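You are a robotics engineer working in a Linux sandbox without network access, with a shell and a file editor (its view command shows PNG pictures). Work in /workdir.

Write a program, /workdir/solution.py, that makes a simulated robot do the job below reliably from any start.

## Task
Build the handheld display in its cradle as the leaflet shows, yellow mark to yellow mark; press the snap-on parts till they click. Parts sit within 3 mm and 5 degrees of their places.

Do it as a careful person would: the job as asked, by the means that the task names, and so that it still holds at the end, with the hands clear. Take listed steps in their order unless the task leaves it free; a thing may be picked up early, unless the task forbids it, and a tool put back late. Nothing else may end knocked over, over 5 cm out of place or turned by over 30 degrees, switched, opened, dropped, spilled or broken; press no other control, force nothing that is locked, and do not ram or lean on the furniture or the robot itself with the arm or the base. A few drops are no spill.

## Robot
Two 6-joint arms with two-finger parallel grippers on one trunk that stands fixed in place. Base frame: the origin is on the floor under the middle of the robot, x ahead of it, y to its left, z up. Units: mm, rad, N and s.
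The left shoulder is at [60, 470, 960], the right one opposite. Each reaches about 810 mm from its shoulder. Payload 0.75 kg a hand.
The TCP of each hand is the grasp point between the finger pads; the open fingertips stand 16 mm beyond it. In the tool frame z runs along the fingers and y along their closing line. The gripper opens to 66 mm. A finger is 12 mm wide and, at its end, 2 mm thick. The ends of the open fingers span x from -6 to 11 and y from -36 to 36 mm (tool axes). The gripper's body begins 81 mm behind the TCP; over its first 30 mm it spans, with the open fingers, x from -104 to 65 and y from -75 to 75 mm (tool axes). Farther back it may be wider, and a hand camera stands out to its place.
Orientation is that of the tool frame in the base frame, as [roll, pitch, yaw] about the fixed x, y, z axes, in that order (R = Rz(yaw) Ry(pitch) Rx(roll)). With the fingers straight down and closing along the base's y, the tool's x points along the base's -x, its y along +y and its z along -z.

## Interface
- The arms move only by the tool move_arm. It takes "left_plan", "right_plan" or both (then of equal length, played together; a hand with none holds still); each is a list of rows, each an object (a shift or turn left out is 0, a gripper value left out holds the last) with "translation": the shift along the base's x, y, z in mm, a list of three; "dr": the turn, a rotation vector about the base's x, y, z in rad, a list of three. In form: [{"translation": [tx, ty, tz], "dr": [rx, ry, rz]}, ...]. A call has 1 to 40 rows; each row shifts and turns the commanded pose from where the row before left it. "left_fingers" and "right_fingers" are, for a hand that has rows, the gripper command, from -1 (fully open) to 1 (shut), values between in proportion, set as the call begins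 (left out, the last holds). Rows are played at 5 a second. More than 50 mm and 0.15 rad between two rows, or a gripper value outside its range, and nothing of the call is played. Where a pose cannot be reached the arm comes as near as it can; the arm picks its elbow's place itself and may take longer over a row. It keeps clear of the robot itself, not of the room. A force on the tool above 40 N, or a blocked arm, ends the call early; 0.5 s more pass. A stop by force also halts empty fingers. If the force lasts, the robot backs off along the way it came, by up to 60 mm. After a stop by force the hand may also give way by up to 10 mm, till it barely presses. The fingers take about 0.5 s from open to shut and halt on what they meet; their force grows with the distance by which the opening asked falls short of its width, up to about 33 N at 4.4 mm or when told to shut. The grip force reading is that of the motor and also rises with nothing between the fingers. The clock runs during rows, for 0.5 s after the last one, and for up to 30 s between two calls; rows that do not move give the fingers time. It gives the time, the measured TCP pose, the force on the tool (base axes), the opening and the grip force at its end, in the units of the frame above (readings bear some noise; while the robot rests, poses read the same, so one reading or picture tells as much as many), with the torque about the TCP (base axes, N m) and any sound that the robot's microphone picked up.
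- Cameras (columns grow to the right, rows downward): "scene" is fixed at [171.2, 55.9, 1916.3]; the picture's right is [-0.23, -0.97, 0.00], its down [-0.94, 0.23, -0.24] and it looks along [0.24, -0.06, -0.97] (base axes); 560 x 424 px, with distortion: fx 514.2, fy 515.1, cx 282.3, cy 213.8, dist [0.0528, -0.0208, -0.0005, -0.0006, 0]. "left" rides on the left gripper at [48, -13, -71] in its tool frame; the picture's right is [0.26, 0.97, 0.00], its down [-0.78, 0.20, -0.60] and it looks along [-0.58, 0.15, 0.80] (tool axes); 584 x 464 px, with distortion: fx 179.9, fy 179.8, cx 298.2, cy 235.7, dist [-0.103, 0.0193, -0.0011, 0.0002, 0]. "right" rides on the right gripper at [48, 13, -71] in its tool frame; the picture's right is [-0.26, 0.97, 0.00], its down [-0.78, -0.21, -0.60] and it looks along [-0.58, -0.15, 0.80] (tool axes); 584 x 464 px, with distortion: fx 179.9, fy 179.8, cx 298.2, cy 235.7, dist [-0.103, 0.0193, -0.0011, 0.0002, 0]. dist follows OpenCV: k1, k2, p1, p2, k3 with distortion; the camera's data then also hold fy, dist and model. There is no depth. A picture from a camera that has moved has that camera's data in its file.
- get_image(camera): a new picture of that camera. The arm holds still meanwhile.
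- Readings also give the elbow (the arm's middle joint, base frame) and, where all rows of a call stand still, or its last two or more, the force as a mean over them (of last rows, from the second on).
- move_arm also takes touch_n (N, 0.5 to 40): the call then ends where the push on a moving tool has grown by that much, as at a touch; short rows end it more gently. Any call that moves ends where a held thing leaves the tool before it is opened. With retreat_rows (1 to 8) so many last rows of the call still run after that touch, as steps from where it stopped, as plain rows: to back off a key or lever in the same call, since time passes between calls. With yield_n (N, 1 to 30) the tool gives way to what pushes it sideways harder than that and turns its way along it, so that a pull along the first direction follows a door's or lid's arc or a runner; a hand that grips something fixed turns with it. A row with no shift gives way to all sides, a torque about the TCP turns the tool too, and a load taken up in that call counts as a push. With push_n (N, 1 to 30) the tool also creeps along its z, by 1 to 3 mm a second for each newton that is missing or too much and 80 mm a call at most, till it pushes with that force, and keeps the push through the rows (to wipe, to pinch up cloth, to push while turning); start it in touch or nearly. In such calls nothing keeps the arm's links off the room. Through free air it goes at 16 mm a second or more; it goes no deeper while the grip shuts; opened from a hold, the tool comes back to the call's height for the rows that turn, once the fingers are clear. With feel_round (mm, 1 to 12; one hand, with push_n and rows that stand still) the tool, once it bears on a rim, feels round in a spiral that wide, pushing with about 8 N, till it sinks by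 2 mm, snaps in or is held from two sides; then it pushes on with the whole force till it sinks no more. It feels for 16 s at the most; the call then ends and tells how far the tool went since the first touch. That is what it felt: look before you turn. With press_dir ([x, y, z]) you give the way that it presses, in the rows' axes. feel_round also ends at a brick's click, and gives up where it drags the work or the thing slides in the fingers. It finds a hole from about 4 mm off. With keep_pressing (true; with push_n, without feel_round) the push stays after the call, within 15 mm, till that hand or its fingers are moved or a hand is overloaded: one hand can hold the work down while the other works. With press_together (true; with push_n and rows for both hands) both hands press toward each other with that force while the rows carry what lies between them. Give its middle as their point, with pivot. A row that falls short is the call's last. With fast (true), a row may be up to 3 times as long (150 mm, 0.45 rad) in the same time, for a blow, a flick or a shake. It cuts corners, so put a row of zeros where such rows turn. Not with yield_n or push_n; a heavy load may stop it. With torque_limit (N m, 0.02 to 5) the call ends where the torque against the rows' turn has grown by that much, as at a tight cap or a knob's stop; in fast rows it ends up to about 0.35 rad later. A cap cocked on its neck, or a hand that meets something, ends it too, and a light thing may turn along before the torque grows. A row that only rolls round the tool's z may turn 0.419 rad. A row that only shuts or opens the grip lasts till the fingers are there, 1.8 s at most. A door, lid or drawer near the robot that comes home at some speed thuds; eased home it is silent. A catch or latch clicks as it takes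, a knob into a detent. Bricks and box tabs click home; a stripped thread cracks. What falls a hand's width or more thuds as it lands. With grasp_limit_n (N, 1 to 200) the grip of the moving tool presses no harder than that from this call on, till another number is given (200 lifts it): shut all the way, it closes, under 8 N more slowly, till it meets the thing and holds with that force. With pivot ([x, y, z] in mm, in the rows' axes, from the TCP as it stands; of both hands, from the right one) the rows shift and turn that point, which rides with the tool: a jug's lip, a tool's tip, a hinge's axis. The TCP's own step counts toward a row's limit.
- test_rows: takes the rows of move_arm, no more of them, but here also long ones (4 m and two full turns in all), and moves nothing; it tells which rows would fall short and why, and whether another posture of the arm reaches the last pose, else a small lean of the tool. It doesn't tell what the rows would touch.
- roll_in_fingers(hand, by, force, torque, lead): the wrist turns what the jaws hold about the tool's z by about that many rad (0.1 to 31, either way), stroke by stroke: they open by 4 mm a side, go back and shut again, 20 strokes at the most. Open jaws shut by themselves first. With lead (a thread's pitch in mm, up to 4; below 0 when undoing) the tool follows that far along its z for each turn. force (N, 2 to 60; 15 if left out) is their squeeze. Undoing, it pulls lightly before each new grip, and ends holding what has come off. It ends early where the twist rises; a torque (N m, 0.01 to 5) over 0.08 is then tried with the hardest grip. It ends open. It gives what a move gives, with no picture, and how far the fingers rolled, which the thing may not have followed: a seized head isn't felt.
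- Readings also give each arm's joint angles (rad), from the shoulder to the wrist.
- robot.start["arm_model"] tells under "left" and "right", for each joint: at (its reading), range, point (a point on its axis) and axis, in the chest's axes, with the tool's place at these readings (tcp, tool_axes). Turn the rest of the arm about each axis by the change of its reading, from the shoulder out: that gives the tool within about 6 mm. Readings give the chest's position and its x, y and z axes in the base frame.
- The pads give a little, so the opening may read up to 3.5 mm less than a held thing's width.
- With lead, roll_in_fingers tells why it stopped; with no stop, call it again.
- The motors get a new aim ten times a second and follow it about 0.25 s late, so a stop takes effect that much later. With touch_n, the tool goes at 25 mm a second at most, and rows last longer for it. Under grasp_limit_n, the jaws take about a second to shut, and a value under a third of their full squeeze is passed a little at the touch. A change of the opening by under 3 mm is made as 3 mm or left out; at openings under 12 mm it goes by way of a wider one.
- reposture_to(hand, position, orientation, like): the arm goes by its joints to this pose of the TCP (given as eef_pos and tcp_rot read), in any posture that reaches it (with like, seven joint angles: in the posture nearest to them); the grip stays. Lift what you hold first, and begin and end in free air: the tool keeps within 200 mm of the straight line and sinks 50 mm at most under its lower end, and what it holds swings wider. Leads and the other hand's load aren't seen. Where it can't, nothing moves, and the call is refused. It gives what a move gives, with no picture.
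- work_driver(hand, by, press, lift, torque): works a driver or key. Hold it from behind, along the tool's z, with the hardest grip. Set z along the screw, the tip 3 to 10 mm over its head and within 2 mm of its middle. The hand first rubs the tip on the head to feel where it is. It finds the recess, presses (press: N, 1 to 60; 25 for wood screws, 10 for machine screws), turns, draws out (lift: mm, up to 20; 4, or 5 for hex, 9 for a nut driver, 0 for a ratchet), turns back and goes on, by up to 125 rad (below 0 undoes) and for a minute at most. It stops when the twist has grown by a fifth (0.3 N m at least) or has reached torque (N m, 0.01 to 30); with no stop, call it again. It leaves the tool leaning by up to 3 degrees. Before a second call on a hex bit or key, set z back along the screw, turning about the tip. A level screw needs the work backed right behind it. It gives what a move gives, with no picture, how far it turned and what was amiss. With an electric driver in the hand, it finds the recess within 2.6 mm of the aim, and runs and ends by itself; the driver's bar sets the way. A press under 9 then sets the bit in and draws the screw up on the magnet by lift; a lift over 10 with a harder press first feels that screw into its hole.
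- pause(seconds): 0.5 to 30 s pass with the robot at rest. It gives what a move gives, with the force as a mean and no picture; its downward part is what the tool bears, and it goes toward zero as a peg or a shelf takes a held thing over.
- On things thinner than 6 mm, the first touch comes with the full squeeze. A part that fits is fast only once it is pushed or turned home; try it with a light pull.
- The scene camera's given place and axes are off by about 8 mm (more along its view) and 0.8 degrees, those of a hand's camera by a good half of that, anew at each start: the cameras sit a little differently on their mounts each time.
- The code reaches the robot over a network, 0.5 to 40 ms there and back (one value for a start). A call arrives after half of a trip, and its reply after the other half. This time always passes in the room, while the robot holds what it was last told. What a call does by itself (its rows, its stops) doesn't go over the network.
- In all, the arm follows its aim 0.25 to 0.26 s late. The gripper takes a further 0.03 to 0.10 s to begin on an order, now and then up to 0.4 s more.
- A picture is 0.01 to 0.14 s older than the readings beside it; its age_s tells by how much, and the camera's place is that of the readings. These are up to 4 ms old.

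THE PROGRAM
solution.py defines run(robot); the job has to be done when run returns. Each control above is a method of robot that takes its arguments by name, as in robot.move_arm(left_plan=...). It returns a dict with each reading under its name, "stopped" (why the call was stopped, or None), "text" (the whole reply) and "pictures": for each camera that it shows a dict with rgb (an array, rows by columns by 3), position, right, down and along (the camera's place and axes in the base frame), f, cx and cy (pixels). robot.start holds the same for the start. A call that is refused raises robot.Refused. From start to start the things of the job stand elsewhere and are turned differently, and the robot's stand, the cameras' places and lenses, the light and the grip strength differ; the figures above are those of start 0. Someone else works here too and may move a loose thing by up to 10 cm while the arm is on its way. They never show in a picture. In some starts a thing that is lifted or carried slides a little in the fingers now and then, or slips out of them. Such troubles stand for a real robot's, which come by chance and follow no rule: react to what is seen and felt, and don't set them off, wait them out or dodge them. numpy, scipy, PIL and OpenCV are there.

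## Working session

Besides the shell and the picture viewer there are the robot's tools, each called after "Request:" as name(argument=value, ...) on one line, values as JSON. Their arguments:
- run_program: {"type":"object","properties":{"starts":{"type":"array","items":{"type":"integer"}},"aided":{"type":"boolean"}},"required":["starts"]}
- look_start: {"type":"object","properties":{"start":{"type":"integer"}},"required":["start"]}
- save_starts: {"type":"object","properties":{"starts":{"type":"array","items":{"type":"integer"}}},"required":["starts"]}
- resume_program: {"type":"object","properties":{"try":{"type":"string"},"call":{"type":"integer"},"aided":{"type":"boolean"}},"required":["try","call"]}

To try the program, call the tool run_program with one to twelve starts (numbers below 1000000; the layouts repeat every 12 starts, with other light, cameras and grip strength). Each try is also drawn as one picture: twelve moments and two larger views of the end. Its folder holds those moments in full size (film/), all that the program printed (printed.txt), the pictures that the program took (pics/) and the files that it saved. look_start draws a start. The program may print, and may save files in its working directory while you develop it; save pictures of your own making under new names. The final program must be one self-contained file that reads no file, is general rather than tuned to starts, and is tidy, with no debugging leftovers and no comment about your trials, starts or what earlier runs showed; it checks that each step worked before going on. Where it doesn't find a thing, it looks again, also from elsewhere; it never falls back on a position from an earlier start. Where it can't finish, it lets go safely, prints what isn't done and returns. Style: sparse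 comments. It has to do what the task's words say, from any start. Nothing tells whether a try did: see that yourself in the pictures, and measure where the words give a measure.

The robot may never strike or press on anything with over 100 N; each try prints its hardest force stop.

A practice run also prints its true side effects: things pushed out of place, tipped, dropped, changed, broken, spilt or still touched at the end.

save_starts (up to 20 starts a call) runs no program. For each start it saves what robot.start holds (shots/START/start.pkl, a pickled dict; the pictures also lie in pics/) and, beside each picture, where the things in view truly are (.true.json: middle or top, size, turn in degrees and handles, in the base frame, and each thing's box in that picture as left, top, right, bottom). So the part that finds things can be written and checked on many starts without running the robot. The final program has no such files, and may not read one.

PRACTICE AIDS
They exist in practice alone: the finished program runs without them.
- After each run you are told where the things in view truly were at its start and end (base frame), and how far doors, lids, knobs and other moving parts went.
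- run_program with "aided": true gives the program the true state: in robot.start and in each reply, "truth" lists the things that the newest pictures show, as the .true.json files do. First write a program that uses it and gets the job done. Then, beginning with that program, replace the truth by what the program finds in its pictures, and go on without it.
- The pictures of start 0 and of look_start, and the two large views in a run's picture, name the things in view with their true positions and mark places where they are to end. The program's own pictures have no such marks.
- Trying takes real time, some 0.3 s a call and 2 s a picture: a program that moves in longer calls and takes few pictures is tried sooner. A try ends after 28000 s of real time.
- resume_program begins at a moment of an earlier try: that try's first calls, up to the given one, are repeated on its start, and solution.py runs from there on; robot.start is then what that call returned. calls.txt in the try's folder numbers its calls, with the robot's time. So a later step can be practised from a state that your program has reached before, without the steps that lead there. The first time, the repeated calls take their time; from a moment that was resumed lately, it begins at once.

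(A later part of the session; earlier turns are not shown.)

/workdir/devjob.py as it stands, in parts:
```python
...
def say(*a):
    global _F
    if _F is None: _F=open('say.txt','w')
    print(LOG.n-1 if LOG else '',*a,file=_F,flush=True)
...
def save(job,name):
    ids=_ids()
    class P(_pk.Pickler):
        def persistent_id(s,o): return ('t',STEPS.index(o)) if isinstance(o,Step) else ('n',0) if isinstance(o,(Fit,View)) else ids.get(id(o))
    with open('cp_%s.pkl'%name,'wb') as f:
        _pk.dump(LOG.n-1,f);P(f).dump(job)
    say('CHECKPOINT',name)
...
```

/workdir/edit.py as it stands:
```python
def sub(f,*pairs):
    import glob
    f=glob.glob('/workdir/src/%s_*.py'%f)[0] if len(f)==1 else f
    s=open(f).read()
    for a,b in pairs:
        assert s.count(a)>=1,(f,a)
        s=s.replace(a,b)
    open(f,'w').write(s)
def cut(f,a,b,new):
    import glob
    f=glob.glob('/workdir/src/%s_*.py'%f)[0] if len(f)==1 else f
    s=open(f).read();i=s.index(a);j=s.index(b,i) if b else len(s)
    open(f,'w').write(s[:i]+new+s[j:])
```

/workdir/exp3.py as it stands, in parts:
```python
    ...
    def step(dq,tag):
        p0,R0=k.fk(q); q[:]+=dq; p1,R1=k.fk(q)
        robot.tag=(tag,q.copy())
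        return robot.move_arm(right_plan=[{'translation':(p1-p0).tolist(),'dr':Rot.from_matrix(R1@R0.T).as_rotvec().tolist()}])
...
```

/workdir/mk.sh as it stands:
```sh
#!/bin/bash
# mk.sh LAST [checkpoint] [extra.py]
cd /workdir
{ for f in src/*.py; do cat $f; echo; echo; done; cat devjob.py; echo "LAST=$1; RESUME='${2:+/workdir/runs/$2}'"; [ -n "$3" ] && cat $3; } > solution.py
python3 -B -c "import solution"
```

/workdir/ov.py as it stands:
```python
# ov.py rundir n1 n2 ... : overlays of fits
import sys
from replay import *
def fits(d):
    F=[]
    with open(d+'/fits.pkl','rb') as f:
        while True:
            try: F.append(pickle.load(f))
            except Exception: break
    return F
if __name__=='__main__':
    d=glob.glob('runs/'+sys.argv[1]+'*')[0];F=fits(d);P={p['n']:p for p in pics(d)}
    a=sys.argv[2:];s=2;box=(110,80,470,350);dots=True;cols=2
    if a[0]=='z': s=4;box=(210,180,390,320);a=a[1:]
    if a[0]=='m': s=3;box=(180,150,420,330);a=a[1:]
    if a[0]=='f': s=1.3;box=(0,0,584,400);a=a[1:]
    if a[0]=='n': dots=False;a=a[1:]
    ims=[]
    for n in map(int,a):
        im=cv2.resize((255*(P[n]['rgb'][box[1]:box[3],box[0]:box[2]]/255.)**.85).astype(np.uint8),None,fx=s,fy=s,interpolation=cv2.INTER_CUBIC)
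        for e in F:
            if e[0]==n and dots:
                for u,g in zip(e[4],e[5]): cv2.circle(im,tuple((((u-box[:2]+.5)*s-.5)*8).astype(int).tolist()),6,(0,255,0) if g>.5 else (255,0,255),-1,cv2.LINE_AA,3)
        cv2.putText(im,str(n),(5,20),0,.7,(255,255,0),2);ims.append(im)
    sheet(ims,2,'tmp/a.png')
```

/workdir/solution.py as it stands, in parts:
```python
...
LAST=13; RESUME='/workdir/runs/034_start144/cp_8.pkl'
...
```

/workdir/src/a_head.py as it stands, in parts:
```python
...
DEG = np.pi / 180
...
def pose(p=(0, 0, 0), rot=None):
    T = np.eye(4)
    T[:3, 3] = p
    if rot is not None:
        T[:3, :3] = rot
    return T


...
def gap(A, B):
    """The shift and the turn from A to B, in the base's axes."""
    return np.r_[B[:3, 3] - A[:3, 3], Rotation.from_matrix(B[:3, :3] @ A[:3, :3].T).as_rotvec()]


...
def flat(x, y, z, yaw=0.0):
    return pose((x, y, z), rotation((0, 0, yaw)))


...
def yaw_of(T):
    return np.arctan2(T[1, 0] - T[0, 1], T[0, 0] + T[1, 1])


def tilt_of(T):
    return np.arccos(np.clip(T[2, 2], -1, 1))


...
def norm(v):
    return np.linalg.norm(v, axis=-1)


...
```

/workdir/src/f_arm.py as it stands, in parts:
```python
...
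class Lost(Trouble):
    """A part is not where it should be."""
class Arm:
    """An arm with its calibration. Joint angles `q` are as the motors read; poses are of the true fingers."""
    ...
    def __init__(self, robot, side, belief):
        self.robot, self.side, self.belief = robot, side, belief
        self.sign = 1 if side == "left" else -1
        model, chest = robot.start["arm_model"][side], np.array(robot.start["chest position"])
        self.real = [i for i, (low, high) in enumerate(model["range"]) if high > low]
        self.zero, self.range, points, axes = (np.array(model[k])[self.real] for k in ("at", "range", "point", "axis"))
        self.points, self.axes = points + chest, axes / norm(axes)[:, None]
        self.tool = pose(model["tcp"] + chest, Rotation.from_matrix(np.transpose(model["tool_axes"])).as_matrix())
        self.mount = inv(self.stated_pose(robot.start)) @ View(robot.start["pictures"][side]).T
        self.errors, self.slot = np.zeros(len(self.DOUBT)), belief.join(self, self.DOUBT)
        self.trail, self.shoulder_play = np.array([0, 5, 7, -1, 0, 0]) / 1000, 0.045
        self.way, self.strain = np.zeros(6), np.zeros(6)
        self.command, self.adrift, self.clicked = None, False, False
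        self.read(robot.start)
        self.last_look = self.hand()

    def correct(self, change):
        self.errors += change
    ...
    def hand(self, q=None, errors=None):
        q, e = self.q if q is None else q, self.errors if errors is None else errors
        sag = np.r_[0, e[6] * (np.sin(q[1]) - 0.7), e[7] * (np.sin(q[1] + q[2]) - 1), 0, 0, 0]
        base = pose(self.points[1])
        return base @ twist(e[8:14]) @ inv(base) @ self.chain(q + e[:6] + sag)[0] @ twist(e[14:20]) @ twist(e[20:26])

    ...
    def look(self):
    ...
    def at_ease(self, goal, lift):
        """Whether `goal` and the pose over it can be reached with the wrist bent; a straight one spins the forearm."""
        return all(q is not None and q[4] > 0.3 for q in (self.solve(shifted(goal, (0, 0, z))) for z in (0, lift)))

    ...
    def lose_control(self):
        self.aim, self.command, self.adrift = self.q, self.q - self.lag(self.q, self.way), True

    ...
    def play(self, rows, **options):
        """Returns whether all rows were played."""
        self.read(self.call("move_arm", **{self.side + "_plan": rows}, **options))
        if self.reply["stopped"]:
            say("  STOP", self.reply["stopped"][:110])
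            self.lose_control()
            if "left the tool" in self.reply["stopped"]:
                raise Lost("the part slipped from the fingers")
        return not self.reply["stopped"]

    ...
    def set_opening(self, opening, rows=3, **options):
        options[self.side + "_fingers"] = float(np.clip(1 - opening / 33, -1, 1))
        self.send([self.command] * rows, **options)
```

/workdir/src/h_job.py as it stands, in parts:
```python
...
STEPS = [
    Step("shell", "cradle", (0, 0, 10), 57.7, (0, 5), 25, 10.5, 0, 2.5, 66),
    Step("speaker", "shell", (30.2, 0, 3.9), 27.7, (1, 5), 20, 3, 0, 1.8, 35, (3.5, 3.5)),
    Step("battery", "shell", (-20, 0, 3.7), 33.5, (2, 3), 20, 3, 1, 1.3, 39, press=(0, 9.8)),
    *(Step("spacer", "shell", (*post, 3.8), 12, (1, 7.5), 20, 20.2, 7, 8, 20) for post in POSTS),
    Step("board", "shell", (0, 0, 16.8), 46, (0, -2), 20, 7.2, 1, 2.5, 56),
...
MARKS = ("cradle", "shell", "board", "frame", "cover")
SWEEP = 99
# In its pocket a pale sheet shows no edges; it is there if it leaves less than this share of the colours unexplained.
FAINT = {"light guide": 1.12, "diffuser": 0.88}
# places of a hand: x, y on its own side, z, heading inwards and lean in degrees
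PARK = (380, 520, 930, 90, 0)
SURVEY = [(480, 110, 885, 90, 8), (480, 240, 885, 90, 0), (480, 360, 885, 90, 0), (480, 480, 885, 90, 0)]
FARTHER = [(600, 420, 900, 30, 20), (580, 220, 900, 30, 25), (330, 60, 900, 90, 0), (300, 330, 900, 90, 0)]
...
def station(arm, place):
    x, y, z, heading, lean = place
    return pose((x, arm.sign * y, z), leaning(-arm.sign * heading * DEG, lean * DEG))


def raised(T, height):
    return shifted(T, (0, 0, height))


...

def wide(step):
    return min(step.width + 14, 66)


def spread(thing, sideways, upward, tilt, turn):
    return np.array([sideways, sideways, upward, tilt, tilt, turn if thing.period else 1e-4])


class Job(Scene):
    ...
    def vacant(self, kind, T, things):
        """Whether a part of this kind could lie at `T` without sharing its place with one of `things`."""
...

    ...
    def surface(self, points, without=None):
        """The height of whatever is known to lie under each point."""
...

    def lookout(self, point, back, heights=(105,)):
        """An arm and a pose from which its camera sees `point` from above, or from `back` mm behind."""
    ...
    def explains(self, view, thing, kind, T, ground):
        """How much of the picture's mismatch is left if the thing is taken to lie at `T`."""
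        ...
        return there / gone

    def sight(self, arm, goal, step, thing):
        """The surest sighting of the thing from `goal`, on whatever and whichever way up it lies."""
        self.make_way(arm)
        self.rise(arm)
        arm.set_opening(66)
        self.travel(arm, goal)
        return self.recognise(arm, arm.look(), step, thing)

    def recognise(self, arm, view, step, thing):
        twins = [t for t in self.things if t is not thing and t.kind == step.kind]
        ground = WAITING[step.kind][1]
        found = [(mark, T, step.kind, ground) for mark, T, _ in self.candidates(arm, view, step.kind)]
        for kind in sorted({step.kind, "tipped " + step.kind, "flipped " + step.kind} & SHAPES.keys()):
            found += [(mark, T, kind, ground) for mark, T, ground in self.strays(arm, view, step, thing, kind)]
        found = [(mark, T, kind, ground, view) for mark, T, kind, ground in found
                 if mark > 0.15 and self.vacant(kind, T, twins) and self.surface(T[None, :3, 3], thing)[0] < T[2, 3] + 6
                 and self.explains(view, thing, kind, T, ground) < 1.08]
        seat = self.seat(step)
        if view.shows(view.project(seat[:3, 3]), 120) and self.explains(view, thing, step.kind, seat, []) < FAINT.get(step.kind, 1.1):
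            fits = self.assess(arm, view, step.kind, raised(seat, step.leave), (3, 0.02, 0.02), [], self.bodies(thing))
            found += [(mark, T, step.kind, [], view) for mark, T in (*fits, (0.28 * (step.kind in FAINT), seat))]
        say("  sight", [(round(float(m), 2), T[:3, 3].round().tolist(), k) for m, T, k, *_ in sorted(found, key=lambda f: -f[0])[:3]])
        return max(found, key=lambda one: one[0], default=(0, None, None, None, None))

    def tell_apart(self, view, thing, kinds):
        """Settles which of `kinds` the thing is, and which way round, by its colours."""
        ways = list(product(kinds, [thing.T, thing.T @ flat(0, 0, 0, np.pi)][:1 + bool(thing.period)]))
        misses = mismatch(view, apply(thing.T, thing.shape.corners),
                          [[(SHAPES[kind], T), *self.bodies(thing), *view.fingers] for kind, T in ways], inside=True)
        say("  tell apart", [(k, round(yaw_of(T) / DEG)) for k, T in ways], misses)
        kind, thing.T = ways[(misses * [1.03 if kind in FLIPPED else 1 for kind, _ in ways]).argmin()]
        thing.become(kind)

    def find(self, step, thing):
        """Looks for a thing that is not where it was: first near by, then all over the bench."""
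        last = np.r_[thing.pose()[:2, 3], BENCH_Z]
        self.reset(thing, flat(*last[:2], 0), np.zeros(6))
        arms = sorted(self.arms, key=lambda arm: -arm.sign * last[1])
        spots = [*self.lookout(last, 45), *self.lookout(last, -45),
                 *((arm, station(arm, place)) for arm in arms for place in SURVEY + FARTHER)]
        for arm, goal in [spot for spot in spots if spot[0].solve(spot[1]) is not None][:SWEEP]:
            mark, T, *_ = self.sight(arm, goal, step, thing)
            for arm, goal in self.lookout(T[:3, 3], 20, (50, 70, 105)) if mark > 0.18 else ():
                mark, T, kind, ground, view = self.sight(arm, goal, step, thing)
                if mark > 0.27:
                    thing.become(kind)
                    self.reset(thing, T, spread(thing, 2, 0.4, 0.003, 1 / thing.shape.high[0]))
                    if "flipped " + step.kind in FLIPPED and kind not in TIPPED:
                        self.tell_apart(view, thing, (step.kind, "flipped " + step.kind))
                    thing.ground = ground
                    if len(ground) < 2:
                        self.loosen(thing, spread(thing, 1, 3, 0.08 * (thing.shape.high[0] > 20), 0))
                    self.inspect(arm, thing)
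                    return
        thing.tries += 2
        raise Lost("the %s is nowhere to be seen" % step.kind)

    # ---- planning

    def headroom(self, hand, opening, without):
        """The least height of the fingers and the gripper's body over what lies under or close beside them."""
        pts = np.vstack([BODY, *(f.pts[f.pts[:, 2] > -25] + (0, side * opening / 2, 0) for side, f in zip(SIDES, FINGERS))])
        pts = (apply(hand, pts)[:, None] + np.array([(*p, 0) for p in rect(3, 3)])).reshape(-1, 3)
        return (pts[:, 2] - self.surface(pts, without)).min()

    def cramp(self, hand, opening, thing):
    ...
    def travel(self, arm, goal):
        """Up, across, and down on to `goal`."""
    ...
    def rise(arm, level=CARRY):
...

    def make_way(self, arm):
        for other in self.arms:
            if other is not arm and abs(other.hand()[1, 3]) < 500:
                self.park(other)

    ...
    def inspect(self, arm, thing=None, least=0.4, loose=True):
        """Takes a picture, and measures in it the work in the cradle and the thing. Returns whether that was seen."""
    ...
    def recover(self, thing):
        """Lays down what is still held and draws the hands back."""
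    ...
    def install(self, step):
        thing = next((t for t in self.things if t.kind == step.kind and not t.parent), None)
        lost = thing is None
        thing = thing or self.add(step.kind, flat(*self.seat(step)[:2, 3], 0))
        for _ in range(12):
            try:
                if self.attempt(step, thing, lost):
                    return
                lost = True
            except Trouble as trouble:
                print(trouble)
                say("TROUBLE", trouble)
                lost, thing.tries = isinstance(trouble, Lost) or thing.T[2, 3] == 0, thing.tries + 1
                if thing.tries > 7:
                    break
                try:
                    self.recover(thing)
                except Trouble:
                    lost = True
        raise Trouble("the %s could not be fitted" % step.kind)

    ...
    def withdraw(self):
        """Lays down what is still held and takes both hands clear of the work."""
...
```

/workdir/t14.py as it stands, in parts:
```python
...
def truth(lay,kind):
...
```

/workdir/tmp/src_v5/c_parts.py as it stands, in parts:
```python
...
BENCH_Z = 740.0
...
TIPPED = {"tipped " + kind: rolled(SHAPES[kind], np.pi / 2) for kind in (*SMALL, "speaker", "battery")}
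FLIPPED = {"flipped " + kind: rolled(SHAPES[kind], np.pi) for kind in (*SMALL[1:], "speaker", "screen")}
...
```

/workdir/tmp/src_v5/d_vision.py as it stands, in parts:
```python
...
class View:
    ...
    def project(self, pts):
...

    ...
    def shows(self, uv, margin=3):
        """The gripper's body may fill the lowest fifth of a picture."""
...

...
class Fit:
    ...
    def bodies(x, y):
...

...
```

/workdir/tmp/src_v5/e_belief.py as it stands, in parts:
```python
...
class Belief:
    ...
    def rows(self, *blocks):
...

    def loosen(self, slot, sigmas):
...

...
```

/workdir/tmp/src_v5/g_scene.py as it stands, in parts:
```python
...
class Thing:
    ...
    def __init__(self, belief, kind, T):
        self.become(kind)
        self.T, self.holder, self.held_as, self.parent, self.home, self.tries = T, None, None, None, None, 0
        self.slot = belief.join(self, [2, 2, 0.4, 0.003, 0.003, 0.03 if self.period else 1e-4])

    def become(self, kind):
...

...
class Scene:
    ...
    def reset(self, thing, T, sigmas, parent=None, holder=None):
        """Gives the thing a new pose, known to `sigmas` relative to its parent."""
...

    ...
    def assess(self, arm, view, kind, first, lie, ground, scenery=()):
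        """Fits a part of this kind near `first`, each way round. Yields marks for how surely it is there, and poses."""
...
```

```bash
cd /workdir && cp -r src tmp/src_v6 && python3 - <<'E'
from edit import *
sub('f',('''        """Returns whether all rows were played."""
''','''        """Returns whether all rows were played."""
        self.origin = self.hand()[:3, 3]
'''),("        self.last_look = self.hand()\n\n    def correct","        self.last_look, self.origin = self.hand(), self.hand()[:3, 3]\n\n    def correct"))
sub('g',("        self.T, self.holder, self.held_as, self.parent, self.home, self.tries = T, None, None, None, None, 0\n",
"        self.T, self.holder, self.held_as, self.parent, self.home = T, None, None, None, None\n        self.tries, self.phantoms = 0, []\n"))
sub('h',('''        """The surest sighting of the thing from `goal`, on whatever and whichever way up it lies."""''','''        """Sightings of the thing from `goal`, on whatever and whichever way up it lies; the surest come first."""'''))
cut('h',"        found = [(mark, T, kind, ground, view) for mark, T, kind, ground in found","    def tell_apart",'''        found = [Sighting(mark, T, kind, ground, view) for mark, T, kind, ground in found
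                 if mark > 0.15 and self.vacant(kind, T, twins) and self.surface(T[None, :3, 3], thing)[0] < T[2, 3] + 6
                 and self.explains(view, thing, kind, T, ground) < 1.08]
        seat = self.seat(step)
        if view.shows(view.project(seat[:3, 3]), 120) and self.explains(view, thing, step.kind, seat, []) < FAINT.get(step.kind, 1.1):
            fits = self.assess(arm, view, step.kind, raised(seat, step.leave), (3, 0.02, 0.02), [], self.bodies(thing))
            found += [Sighting(mark, T, step.kind, [], view) for mark, T in (*fits, (0.28 * (step.kind in FAINT), seat))]
        say("  sight", [(round(float(m), 2), T[:3, 3].round().tolist(), k) for m, T, k, *_ in sorted(found, key=lambda f: -f[0])[:3]])
        return sorted(found, key=lambda one: -one.mark)

''')
cut('h',"    def find(self, step, thing):","    # ---- planning",'''    def closer_looks(self, step, thing, spots):
        """Looks from each spot, and then closely at whatever might be the thing. Yields the surest sighting so far."""
        checked, best = [], None
        for arm, goal in spots:
            for hint in self.sight(arm, goal, step, thing)[:4]:
                if hint.mark > 0.18 and apart(hint.T, checked) and (best is None or best.mark < SURE):
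                    checked.append(hint.T)
                    for arm, goal in self.lookout(hint.T[:3, 3], 20, (50, 70, 105)):
                        for one in self.sight(arm, goal, step, thing):
                            if one.mark > (best.mark if best else 0.27) and (one.mark > SURE or apart(one.T, thing.phantoms)):
                                best = one
            yield best

    def find(self, step, thing):
        """Looks for a thing that is not where it was: first near by, then all over the bench."""
        last = np.r_[thing.pose()[:2, 3], BENCH_Z]
        if thing.holder:
            back = (thing.holder.origin - thing.holder.hand()[:3, 3])[:2]
            last[:2] += back * 50 / max(norm(back), 100)
        self.reset(thing, flat(*last[:2], 0), np.zeros(6))
        arms = sorted(self.arms, key=lambda arm: -arm.sign * last[1])
        far = [(arm, station(arm, place)) for arm in arms for place in SURVEY + FARTHER]
        spots = [*self.lookout(last, 45), *self.lookout(last, -45), *(spot for spot in far if spot[0].at_ease(spot[1], 0))]
        for count, best in enumerate(self.closer_looks(step, thing, spots[:SWEEP]), 1):
            if best and (best.mark > SURE or count >= 3):
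                return self.adopt(step, thing, best)
        thing.tries += 2
        raise Lost("the %s is nowhere to be seen" % step.kind)

    def adopt(self, step, thing, sighting):
        mark, T, kind, ground, view = sighting
        say("  adopt", kind, round(mark, 2), T[:3, 3], round(yaw_of(T) / DEG), round(tilt_of(T) / DEG))
        if mark < SURE:
            thing.phantoms.append(T)
        thing.become(kind)
        self.reset(thing, T, spread(thing, 2, 0.4, 0.003, 1 / thing.shape.high[0]))
        if "flipped " + step.kind in FLIPPED and kind not in TIPPED:
            self.tell_apart(view, thing, (step.kind, "flipped " + step.kind))
        thing.ground = ground
        if len(ground) < 2:
            self.loosen(thing, spread(thing, 1, 3, 0.08 * (thing.shape.high[0] > 20), 0))
        for arm, goal in self.lookout(T[:3, 3], 20, (50, 70, 105)):
            self.approach(arm, goal)
            self.inspect(arm, thing)

''')
sub('h',('''        self.make_way(arm)
        self.rise(arm)
        arm.set_opening(66)
        self.travel(arm, goal)
        return self.recognise(arm, arm.look(), step, thing)
''','''        self.approach(arm, goal)
        return self.recognise(arm, arm.look(), step, thing)
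'''),
('''    def make_way(self, arm):''','''    def approach(self, arm, goal):
        """Goes to `goal` with the fingers out of the camera's way."""
        self.make_way(arm)
        if norm(gap(arm.hand(), goal)[:3]) > 8:
            self.rise(arm)
            arm.set_opening(66)
            self.travel(arm, goal)

    def make_way(self, arm):'''),
('''                self.make_way(arm)
                self.travel(arm, goal)
                arm.set_opening(66)
                view = arm.look()''','''                self.approach(arm, goal)
                view = arm.look()'''),
('''SWEEP = 99
''','''SWEEP = 99
SURE = 0.47
Sighting = namedtuple("Sighting", "mark T kind ground view")
'''),
('''def wide(step):''','''def apart(T, others):
    return all(norm(gap(T, U)[:2]) > 9 for U in others)


def wide(step):'''),
("lost, thing.tries = isinstance(trouble, Lost) or thing.T[2, 3] == 0, thing.tries + 1","lost, thing.tries = isinstance(trouble, Lost) or lost and not thing.parent, thing.tries + 1"))
E
cat > exp20.py <<'E'
SWEEP=6
KEY={'knob':'wheel','red cap':'red key','yellow cap':'yellow key','green cap':'green key','cover':'front cover'}
def tr(kind): return truth(KEY.get(kind,kind))
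DROP={'rows':None}
_play=Arm.play
def _p(self,rows,**o):
    th=DROP.get('thing')
    if DROP['rows'] is not None and th.holder is self and not o:
        k=DROP['rows']
        if len(rows)==1: DROP['rows']=0
        if k<len(rows) or len(rows)==1:
            DROP['rows']=None;origin=self.hand()[:3,3]
            if k>0 and len(rows)>1: _play(self,rows[:k])
            at=self.hand()[:3,3];f=self.side+'_fingers'
            try:
                _play(self,(rows[k:k+7] if len(rows)>1 else [])+[{}]*2,**{f:float(np.clip(1-(self.opening+7)/33,-1,1))})
                _play(self,[{}]*3,**{f:1.0})
            except Lost: pass
            say('DROPPED',th.kind,at,self.hand()[:3,3]);self.lose_control();self.origin=origin
            raise Lost('harness drop')
        DROP['rows']-=len(rows)
    return _play(self,rows,**o)
Arm.play=_p
def main(job,first):
    rng=np.random.default_rng(int(abs(job.things[1].T[0,3])*1e4))
    chosen=set(rng.choice([k for k in range(18) if k!=10],NDROP,replace=False).tolist()) if not FIXED else FIXED
    say('chosen',sorted(chosen))
    for k in range(first,LAST):
        save(job,k);step=STEPS[k]
        if k in chosen:
            DROP['thing']=next((t for t in job.things if t.kind==step.kind and not t.parent),None)
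            DROP['rows']=int(rng.integers(6,58)) if DROP['thing'] else None
        try:
            job.install(step)
            if k in chosen: say('RESULT ok',k,step.kind,tr(step.kind))
        except Trouble as e:
            say('RESULT FAIL',k,step.kind,tr(step.kind))
            if step.kind in('shell','board','frame'): break
            for t in job.things:
                if t.kind.endswith(step.kind) and t.tries:
                    try: job.recover(t)
                    except Trouble: pass
                    t.holder=None;t.parent=job.built['cradle']
        DROP['rows']=None
    say('ALL DONE');job.withdraw()
NDROP=6;FIXED=None
E
./mk.sh 18 "" exp20.py; grep -n "recognise" t45.py | head
```

```text
28:        t=time.time();r=J.recognise(arm,v,step,thing);print(n,'%.1fs'%(time.time()-t))
```

Request:
run_program(starts=[148,149,150,151,152,153,154,155], aided=true)

```text
start 148: the program crashed; ended at 1941 s after 1233 calls; force stops 0; side effects: none; picture: runs/039_start148/film.png
truly, at the start (base frame, mm): back shell middle [411.0, -209.0, 752.0], turned -76.0 degrees; round speaker middle [517.0, -355.0, 745.0], turned -91.0 degrees; white spacer middle [612.0, -226.0, 752.0], turned -90.0 degrees; white spacer middle [612.0, -278.0, 752.0], turned -90.0 degrees; white spacer middle [612.0, -330.0, 752.0], turned -90.0 degrees; white spacer middle [612.0, -382.0, 752.0], turned -90.0 degrees; circuit board middle [474.0, 340.0, 771.0], turned -86.0 degrees; light guide middle [558.0, 385.0, 758.0], turned -91.0 degrees; diffuser middle [561.0, 293.0, 757.0], turned -88.0 degrees; black screen middle [564.0, 201.0, 758.0], turned -85.0 degrees; battery middle [383.0, -392.0, 745.0], turned -115.0 degrees; backlight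 frame middle [479.0, 195.0, 763.0], turned -88.0 degrees; steel bezel middle [646.0, 295.0, 756.0], turned -88.0 degrees; front cover middle [543.0, -231.0, 751.0], turned -90.0 degrees; red key cap middle [662.0, -226.0, 752.0], turned -90.0 degrees; yellow key cap middle [662.0, -278.0, 752.0], turned -90.0 degrees
truly, at the end (base frame, mm): back shell middle [500.0, -10.0, 762.0], turned -90.0 degrees; circuit board middle [501.0, -11.0, 781.0], turned -90.0 degrees; black screen middle [501.0, 9.0, 779.0], turned -91.0 degrees; front cover middle [500.0, -10.0, 775.0], turned -89.0 degrees; red key cap middle [517.0, -38.0, 793.0], turned -75.0 degrees; yellow key cap middle [380.0, -8.0, 746.0], turned 5.0 degrees; peg holder middle [637.0, -305.0, 745.0], turned -90.0 degrees; panel holder middle [561.0, 293.0, 748.0], turned -88.0 degrees; tare key middle [409.0, -852.0, 791.0], slid to -0.0 (shut 0.0, open 2.0)
truly, parts that move: tare key slides from 0 (shut) to 2 (open) mm: -0 at the start, -0 to -0 on the way, -0 at the end
harness drop
harness drop
harness drop
harness drop
the yellow cap is nowhere to be seen
the yellow cap is nowhere to be seen
the yellow cap is nowhere to be seen
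Traceback (most recent call last):
  File "solution.py", line 1931, in run
    main(job,first)
    ~~~~^^^^^^^^^^^
  File "solution.py", line 1970, in main
    save(job,k);step=STEPS[k]
    ~~~~^^^^^^^
  File "solution.py", line 1905, in save
    _pk.dump(LOG.n-1,f);P(f).dump(job)
                        ~~~~~~~~~^^^^^
  File "solution.py", line 1903, in persistent_id
    def persistent_id(s,o): return ('t',STEPS.index(o)) if isinstance(o,Step) else ('n',0) if isinstance(o,(Fit,View)) else ids.get(id(o))
                                        ~~~~~~~~~~~^^^
ValueError: Step(kind='yellow cap', base='board', seat=(27, 0, 20), width=np.float64(12.901734026359005), grip=(3, np.float64(2.9508670131795025)), squeeze=20, mouth=4.6, leave=0.7, short=2, spread=19, tilt=None, press=(0, 12)) is not in list

start 149: the program ran to its end; ended at 3694 s after 1960 calls; force stops 0; side effects: none; picture: runs/039_start149/film.png
truly, at the start (base frame, mm): back shell middle [442.0, -231.0, 752.0], turned -78.0 degrees; round speaker middle [434.0, -431.0, 745.0], turned -93.0 degrees; white spacer middle [614.0, -255.0, 752.0], turned -74.0 degrees; white spacer middle [628.0, -305.0, 752.0], turned -74.0 degrees; white spacer middle [643.0, -355.0, 752.0], turned -74.0 degrees; white spacer middle [658.0, -405.0, 752.0], turned -74.0 degrees; circuit board middle [351.0, 302.0, 771.0], turned -88.0 degrees; light guide middle [436.0, 343.0, 758.0], turned -93.0 degrees; diffuser middle [435.0, 251.0, 757.0], turned -90.0 degrees; black screen middle [435.0, 159.0, 758.0], turned -87.0 degrees; battery middle [329.0, -398.0, 745.0], turned -119.0 degrees; backlight frame middle [350.0, 157.0, 763.0], turned -90.0 degrees; steel bezel middle [520.0, 250.0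, 756.0], turned -90.0 degrees; front cover middle [535.0, -235.0, 751.0], turned -88.0 degrees; red key cap middle [662.0, -241.0, 752.0], turned -74.0 degrees; yellow key cap middle [676.0, -291.0, 752.0], turned -74.0 degrees
truly, at the end (base frame, mm): back shell middle [500.0, -9.0, 762.0], turned -90.0 degrees; light guide middle [477.0, 259.0, 748.0], turned -87.0 degrees; diffuser middle [468.0, 251.0, 746.0], turned -88.0 degrees; black screen middle [501.0, 11.0, 775.0], turned -89.0 degrees; front cover middle [500.0, -9.0, 775.0], turned -90.0 degrees; red key cap middle [517.0, -36.0, 793.0], turned -54.0 degrees; yellow key cap middle [501.0, -36.0, 794.0], turned -103.0 degrees; green key cap middle [485.0, -36.0, 794.0], turned -103.0 degrees; black wheel cap middle [405.0, -11.0, 748.0], turned -43.0 degrees; panel holder middle [435.0, 251.0, 748.0], turned -90.0 degrees; tare key middle [409.0, -852.0, 791.0], slid to -0.0 (shut 0.0, open 2.0); peg holder middle [659.0, -323.0, 745.0], turned -73.0 degrees; bench scale middle [335.0, -910.0, 778.0], turned 90.0 degrees
truly, parts that move: tare key slides from 0 (shut) to 2 (open) mm: -0 at the start, -0 to -0 on the way, -0 at the end
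harness drop
harness drop
the fingers do not get down beside the spacer
the fingers do not get down beside the spacer
the fingers do not get down beside the spacer
the fingers do not get down beside the spacer
the fingers do not get down beside the spacer
the fingers do not get down beside the spacer
the fingers do not get down beside the spacer
harness drop
the light guide is not in the fingers
the light guide is not in the fingers
the light guide is not in the fingers
the light guide is not in the fingers
the light guide is not in the fingers
the light guide is nowhere to be seen
the diffuser is not where it was
the diffuser is not where it was
the diffuser is not in the fingers
the diffuser is nowhere to be seen
the diffuser is nowhere to be seen
harness drop
harness drop
harness drop
the knob is not where it was
the knob is not in the fingers
the knob is not where it was
the knob is not in the fingers
the knob is nowhere to be seen

start 150: the program crashed; ended at 970 s after 394 calls; force stops 0; side effects: none; picture: runs/039_start150/film.png
truly, at the start (base frame, mm): back shell middle [423.0, -239.0, 752.0], turned -105.0 degrees; round speaker middle [503.0, -395.0, 745.0], turned -77.0 degrees; white spacer middle [619.0, -227.0, 752.0], turned -88.0 degrees; white spacer middle [621.0, -279.0, 752.0], turned -88.0 degrees; white spacer middle [622.0, -331.0, 752.0], turned -88.0 degrees; white spacer middle [624.0, -383.0, 752.0], turned -88.0 degrees; circuit board middle [432.0, 340.0, 771.0], turned -65.0 degrees; light guide middle [494.0, 413.0, 758.0], turned -70.0 degrees; diffuser middle [530.0, 328.0, 757.0], turned -67.0 degrees; black screen middle [567.0, 244.0, 758.0], turned -64.0 degrees; battery middle [444.0, -396.0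, 745.0], turned -76.0 degrees; backlight frame middle [490.0, 207.0, 763.0], turned -67.0 degrees; steel bezel middle [608.0, 362.0, 756.0], turned -67.0 degrees; front cover middle [525.0, -284.0, 751.0], turned -94.0 degrees; red key cap middle [669.0, -226.0, 752.0], turned -88.0 degrees; yellow key cap middle [671.0, -278.0, 752.0], turned -88.0 degrees
truly, at the end (base frame, mm): back shell middle [500.0, -10.0, 762.0], turned -90.0 degrees; round speaker middle [380.0, -12.0, 754.0], turned 177.0 degrees; white spacer middle [619.0, -227.0, 752.0], turned -88.0 degrees; white spacer middle [621.0, -279.0, 752.0], turned -88.0 degrees; white spacer middle [622.0, -331.0, 752.0], turned -88.0 degrees; white spacer middle [624.0, -383.0, 752.0], turned -88.0 degrees; circuit board middle [432.0, 340.0, 771.0], turned -65.0 degrees; diffuser middle [530.0, 328.0, 757.0], turned -67.0 degrees; black screen middle [567.0, 244.0, 758.0], turned -64.0 degrees; battery middle [444.0, -396.0, 745.0], turned -76.0 degrees; backlight frame middle [490.0, 207.0, 763.0], turned -67.0 degrees; steel bezel middle [608.0, 362.0, 756.0], turned -67.0 degrees; front cover middle [525.0, -284.0, 751.0], turned -94.0 degrees; red key cap middle [669.0, -226.0, 752.0], turned -88.0 degrees; yellow key cap middle [671.0, -278.0, 752.0], turned -88.0 degrees; green key cap middle [672.0, -330.0, 752.0], turned -88.0 degrees
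the part slipped from the fingers
the speaker is nowhere to be seen
the speaker is nowhere to be seen
the speaker is not where it was
Traceback (most recent call last):
  File "solution.py", line 1931, in run
    main(job,first)
    ~~~~^^^^^^^^^^^
  File "solution.py", line 1970, in main
    save(job,k);step=STEPS[k]
    ~~~~^^^^^^^
  File "solution.py", line 1905, in save
    _pk.dump(LOG.n-1,f);P(f).dump(job)
                        ~~~~~~~~~^^^^^
  File "solution.py", line 1903, in persistent_id
    def persistent_id(s,o): return ('t',STEPS.index(o)) if isinstance(o,Step) else ('n',0) if isinstance(o,(Fit,View)) else ids.get(id(o))
                                        ~~~~~~~~~~~^^^
ValueError: Step(kind='speaker', base='shell', seat=(30.2, 0, 3.9), width=np.float64(28.086581557519114), grip=(3, np.float64(10.543290778759557)), squeeze=20, mouth=3, leave=0, short=1.8, spread=35, tilt=(3.5, 3.5), press=None) is not in list

start 151: the program ran to its end; ended at 1032 s after 564 calls; force stops 0; side effects: none; picture: runs/039_start151/film.png
truly, at the start (base frame, mm): back shell middle [341.0, -216.0, 752.0], turned -102.0 degrees; round speaker middle [490.0, -364.0, 745.0], turned -57.0 degrees; white spacer middle [616.0, -226.0, 752.0], turned -93.0 degrees; white spacer middle [613.0, -278.0, 752.0], turned -93.0 degrees; white spacer middle [611.0, -330.0, 752.0], turned -93.0 degrees; white spacer middle [608.0, -382.0, 752.0], turned -93.0 degrees; circuit board middle [453.0, 328.0, 771.0], turned -87.0 degrees; light guide middle [537.0, 370.0, 758.0], turned -92.0 degrees; diffuser middle [538.0, 278.0, 757.0], turned -89.0 degrees; black screen middle [539.0, 186.0, 758.0], turned -86.0 degrees; battery middle [405.0, -356.0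, 745.0], turned -64.0 degrees; backlight frame middle [454.0, 183.0, 763.0], turned -89.0 degrees; steel bezel middle [623.0, 279.0, 756.0], turned -89.0 degrees; front cover middle [520.0, -218.0, 751.0], turned -96.0 degrees; red key cap middle [666.0, -228.0, 752.0], turned -93.0 degrees; yellow key cap middle [663.0, -280.0, 752.0], turned -93.0 degrees
truly, at the end (base frame, mm): back shell middle [500.0, -9.0, 762.0], turned -90.0 degrees; round speaker middle [500.0, -39.0, 759.0], turned -24.0 degrees; white spacer middle [486.0, -69.0, 760.0], turned -79.0 degrees; white spacer middle [516.0, -70.0, 760.0], turned -41.0 degrees; circuit board middle [431.0, -19.0, 760.0], turned -89.0 degrees; light guide middle [537.0, 370.0, 758.0], turned -92.0 degrees; diffuser middle [538.0, 278.0, 757.0], turned -89.0 degrees; black screen middle [539.0, 186.0, 758.0], turned -86.0 degrees; battery middle [500.0, 11.0, 759.0], turned -90.0 degrees; backlight frame middle [454.0, 183.0, 763.0], turned -89.0 degrees; steel bezel middle [623.0, 279.0, 756.0], turned -89.0 degrees; front cover middle [520.0, -218.0, 751.0], turned -96.0 degrees; yellow key cap middle [661.0, -280.0, 752.0], turned -91.0 degrees; green key cap middle [660.0, -331.0, 752.0], turned -91.0 degrees; black wheel cap middle [659.0, -383.0, 754.0], turned -91.0 degrees; panel holder middle [538.0, 278.0, 748.0], turned -89.0 degrees
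the battery is not where it was
harness drop
harness drop
the fingers do not get down beside the board
the board is nowhere to be seen
the board is nowhere to be seen

start 152: the program ran to its end; ended at 1081 s after 619 calls; force stops 0; side effects: none; picture: runs/039_start152/film.png
truly, at the start (base frame, mm): back shell middle [326.0, -147.0, 752.0], turned -111.0 degrees; round speaker middle [508.0, -358.0, 745.0], turned -127.0 degrees; white spacer middle [624.0, -225.0, 752.0], turned -90.0 degrees; white spacer middle [624.0, -277.0, 752.0], turned -90.0 degrees; white spacer middle [624.0, -329.0, 752.0], turned -90.0 degrees; white spacer middle [624.0, -381.0, 752.0], turned -90.0 degrees; circuit board middle [470.0, 315.0, 771.0], turned -94.0 degrees; light guide middle [559.0, 347.0, 758.0], turned -99.0 degrees; diffuser middle [549.0, 256.0, 757.0], turned -96.0 degrees; black screen middle [539.0, 165.0, 758.0], turned -93.0 degrees; battery middle [341.0, -297.0, 745.0], turned -64.0 degrees; backlight frame middle [454.0, 171.0, 763.0], turned -96.0 degrees; steel bezel middle [633.0, 247.0, 756.0], turned -96.0 degrees; front cover middle [489.0, -227.0, 751.0], turned -111.0 degrees; red key cap middle [674.0, -225.0, 752.0], turned -90.0 degrees; yellow key cap middle [674.0, -277.0, 752.0], turned -90.0 degrees
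truly, at the end (base frame, mm): back shell middle [500.0, -10.0, 762.0], turned -90.0 degrees; round speaker middle [501.0, -40.0, 759.0], turned -100.0 degrees; white spacer middle [485.0, 50.0, 760.0], turned -52.0 degrees; white spacer middle [515.0, 50.0, 760.0], turned 83.0 degrees; white spacer middle [486.0, -70.0, 760.0], turned -59.0 degrees; white spacer middle [516.0, -70.0, 760.0], turned -60.0 degrees; circuit board middle [415.0, 329.0, 747.0], turned -106.0 degrees; light guide middle [559.0, 347.0, 758.0], turned -99.0 degrees; diffuser middle [549.0, 256.0, 757.0], turned -96.0 degrees; black screen middle [539.0, 165.0, 758.0], turned -93.0 degrees; battery middle [500.0, 10.0, 759.0], turned -90.0 degrees; backlight frame middle [454.0, 171.0, 763.0], turned -96.0 degrees; steel bezel middle [633.0, 247.0, 756.0], turned -96.0 degrees; front cover middle [489.0, -227.0, 751.0], turned -111.0 degrees; red key cap middle [674.0, -225.0, 752.0], turned -90.0 degrees; yellow key cap middle [674.0, -277.0, 752.0], turned -90.0 degrees
harness drop
harness drop
harness drop
the board is nowhere to be seen
the board is nowhere to be seen
the board is nowhere to be seen

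start 153: the program ran to its end; ended at 2640 s after 1714 calls; force stops 0; side effects: none; picture: runs/039_start153/film.png
truly, at the start (base frame, mm): back shell middle [425.0, -260.0, 752.0], turned -81.0 degrees; round speaker middle [477.0, -400.0, 745.0], turned -72.0 degrees; circuit board middle [390.0, 362.0, 771.0], turned -74.0 degrees; light guide middle [463.0, 423.0, 758.0], turned -79.0 degrees; diffuser middle [485.0, 334.0, 757.0], turned -76.0 degrees; black screen middle [506.0, 244.0, 758.0], turned -73.0 degrees; battery middle [399.0, -431.0, 745.0], turned -84.0 degrees; backlight frame middle [425.0, 221.0, 763.0], turned -76.0 degrees; steel bezel middle [567.0, 354.0, 756.0], turned -76.0 degrees; front cover middle [525.0, -249.0, 751.0], turned -80.0 degrees; black wheel cap middle [666.0, -339.0, 754.0], turned -105.0 degrees; tare key middle [409.0, -852.0, 791.0], slid to -0.0 (shut 0.0, open 2.0); bench scale middle [335.0, -910.0, 778.0], turned 90.0 degrees; finished display module middle [650.0, -897.0, 969.0], turned -99.0 degrees; panel holder middle [485.0, 334.0, 748.0], turned -76.0 degrees; finished display module middle [646.0, -1013.0, 968.0], turned 82.0 degrees
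truly, at the end (base frame, mm): back shell middle [500.0, -9.0, 762.0], turned -90.0 degrees; circuit board middle [501.0, -9.0, 781.0], turned -90.0 degrees; black screen middle [501.0, 11.0, 779.0], turned -90.0 degrees; steel bezel middle [577.0, 355.0, 757.0], turned -77.0 degrees; front cover middle [500.0, -9.0, 775.0], turned -89.0 degrees; black wheel cap middle [501.0, -63.0, 795.0], turned -75.0 degrees; panel holder middle [485.0, 334.0, 748.0], turned -76.0 degrees; tare key middle [409.0, -852.0, 791.0], slid to -0.0 (shut 0.0, open 2.0); bench scale middle [335.0, -910.0, 778.0], turned 90.0 degrees; peg holder middle [662.0, -256.0, 745.0], turned -105.0 degrees
truly, parts that move: tare key slides from 0 (shut) to 2 (open) mm: -0 at the start, -0 to -0 on the way, -0 at the end
harness drop
the speaker does not sit right
the speaker does not sit right
the speaker does not sit right
the speaker does not sit right
harness drop
harness drop
harness drop
the bezel is nowhere to be seen
the bezel is nowhere to be seen
the bezel is nowhere to be seen
harness drop
harness drop
no grip on the tipped red cap is within reach
no grip on the tipped red cap is within reach
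no grip on the tipped red cap is within reach
the red cap is nowhere to be seen
the red cap is nowhere to be seen

start 154: the program crashed; ended at 1779 s after 1041 calls; force stops 0; side effects: none; picture: runs/039_start154/film.png
truly, at the start (base frame, mm): back shell middle [367.0, -185.0, 752.0], turned -56.0 degrees; round speaker middle [494.0, -400.0, 745.0], turned -90.0 degrees; circuit board middle [463.0, 367.0, 771.0], turned -101.0 degrees; light guide middle [555.0, 389.0, 758.0], turned -106.0 degrees; diffuser middle [535.0, 299.0, 757.0], turned -103.0 degrees; black screen middle [514.0, 210.0, 758.0], turned -100.0 degrees; battery middle [407.0, -392.0, 745.0], turned -117.0 degrees; backlight frame middle [430.0, 226.0, 763.0], turned -103.0 degrees; steel bezel middle [617.0, 280.0, 756.0], turned -103.0 degrees; front cover middle [534.0, -234.0, 751.0], turned -104.0 degrees; black wheel cap middle [671.0, -384.0, 754.0], turned -92.0 degrees; tare key middle [409.0, -852.0, 791.0], slid to -0.0 (shut 0.0, open 2.0); bench scale middle [335.0, -910.0, 778.0], turned 90.0 degrees; finished display module middle [650.0, -897.0, 969.0], turned -99.0 degrees; finished display module middle [646.0, -1013.0, 968.0], turned 82.0 degrees; finished display module middle [713.0, -905.0, 969.0], turned -100.0 degrees
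truly, at the end (base frame, mm): back shell middle [500.0, -11.0, 762.0], turned -90.0 degrees; circuit board middle [500.0, -10.0, 781.0], turned -90.0 degrees; diffuser middle [499.0, 10.0, 778.0], turned -90.0 degrees; black screen middle [373.0, -37.0, 741.0], turned -104.0 degrees; backlight frame middle [500.0, 10.0, 775.0], turned -90.0 degrees; steel bezel middle [617.0, 280.0, 756.0], turned -103.0 degrees; front cover middle [534.0, -234.0, 751.0], turned -104.0 degrees; black wheel cap middle [671.0, -385.0, 754.0], turned -92.0 degrees; tare key middle [409.0, -852.0, 791.0], slid to -0.0 (shut 0.0, open 2.0); panel holder middle [535.0, 299.0, 748.0], turned -103.0 degrees; peg holder middle [648.0, -306.0, 745.0], turned -92.0 degrees; bench scale middle [335.0, -910.0, 778.0], turned 90.0 degrees; display leaflet middle [819.0, -10.0, 873.0], turned -90.0 degrees
truly, parts that move: tare key slides from 0 (shut) to 2 (open) mm: -0 at the start, -0 to -0 on the way, -0 at the end
harness drop
harness drop
harness drop
harness drop
the fingers do not get down beside the screen
the fingers do not get down beside the screen
the fingers do not get down beside the screen
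the fingers do not get down beside the screen
the fingers do not get down beside the screen
the fingers do not get down beside the screen
the fingers do not get down beside the screen
Traceback (most recent call last):
  File "solution.py", line 1931, in run
    main(job,first)
    ~~~~^^^^^^^^^^^
  File "solution.py", line 1970, in main
    save(job,k);step=STEPS[k]
    ~~~~^^^^^^^
  File "solution.py", line 1905, in save
    _pk.dump(LOG.n-1,f);P(f).dump(job)
                        ~~~~~~~~~^^^^^
  File "solution.py", line 1903, in persistent_id
    def persistent_id(s,o): return ('t',STEPS.index(o)) if isinstance(o,Step) else ('n',0) if isinstance(o,(Fit,View)) else ids.get(id(o))
                                        ~~~~~~~~~~~^^^
ValueError: Step(kind='screen', base='frame', seat=(0, 0, 9.8), width=np.float64(40.0), grip=(3, 0.5), squeeze=6, mouth=2.2, leave=0, short=1.5, spread=58, tilt=(8.5, 3), press=None) is not in list

start 155: the program crashed; ended at 2187 s after 1451 calls; force stops 0; side effects: none; picture: runs/039_start155/film.png
truly, at the start (base frame, mm): back shell middle [355.0, -150.0, 752.0], turned -124.0 degrees; round speaker middle [424.0, -415.0, 745.0], turned -124.0 degrees; white spacer middle [605.0, -249.0, 752.0], turned -89.0 degrees; white spacer middle [607.0, -301.0, 752.0], turned -89.0 degrees; white spacer middle [608.0, -353.0, 752.0], turned -89.0 degrees; circuit board middle [470.0, 325.0, 771.0], turned -86.0 degrees; light guide middle [554.0, 370.0, 758.0], turned -91.0 degrees; diffuser middle [557.0, 278.0, 757.0], turned -88.0 degrees; black screen middle [560.0, 186.0, 758.0], turned -85.0 degrees; battery middle [324.0, -403.0, 745.0], turned -81.0 degrees; backlight frame middle [475.0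, 180.0, 763.0], turned -88.0 degrees; steel bezel middle [642.0, 281.0, 756.0], turned -88.0 degrees; front cover middle [500.0, -218.0, 751.0], turned -81.0 degrees; red key cap middle [655.0, -248.0, 752.0], turned -89.0 degrees; yellow key cap middle [657.0, -300.0, 752.0], turned -89.0 degrees; green key cap middle [658.0, -352.0, 752.0], turned -89.0 degrees
truly, at the end (base frame, mm): back shell middle [500.0, -10.0, 762.0], turned -90.0 degrees; circuit board middle [501.0, -9.0, 781.0], turned -90.0 degrees; black screen middle [502.0, 11.0, 779.0], turned -90.0 degrees; front cover middle [500.0, -10.0, 775.0], turned -91.0 degrees; red key cap middle [517.0, -36.0, 793.0], turned -61.0 degrees; yellow key cap middle [501.0, -36.0, 793.0], turned -120.0 degrees; green key cap middle [379.0, -10.0, 746.0], turned -172.0 degrees; black wheel cap middle [660.0, -405.0, 754.0], turned -89.0 degrees; peg holder middle [633.0, -328.0, 745.0], turned -89.0 degrees; panel holder middle [557.0, 278.0, 748.0], turned -88.0 degrees; tare key middle [409.0, -852.0, 791.0], slid to -0.0 (shut 0.0, open 2.0)
truly, parts that move: tare key slides from 0 (shut) to 2 (open) mm: -0 at the start, -0 to -0 on the way, -0 at the end
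harness drop
harness drop
harness drop
harness drop
harness drop
harness drop
the green cap is nowhere to be seen
the green cap is nowhere to be seen
the green cap is nowhere to be seen
Traceback (most recent call last):
  File "solution.py", line 1931, in run
    main(job,first)
    ~~~~^^^^^^^^^^^
  File "solution.py", line 1970, in main
    save(job,k);step=STEPS[k]
    ~~~~^^^^^^^
  File "solution.py", line 1905, in save
    _pk.dump(LOG.n-1,f);P(f).dump(job)
                        ~~~~~~~~~^^^^^
  File "solution.py", line 1903, in persistent_id
    def persistent_id(s,o): return ('t',STEPS.index(o)) if isinstance(o,Step) else ('n',0) if isinstance(o,(Fit,View)) else ids.get(id(o))
                                        ~~~~~~~~~~~^^^
ValueError: Step(kind='green cap', base='board', seat=(27, -16, 20), width=np.float64(12.901734026359005), grip=(3, np.float64(2.9508670131795025)), squeeze=20, mouth=4.6, leave=0.7, short=2, spread=19, tilt=None, press=(0, 12)) is not in list
```

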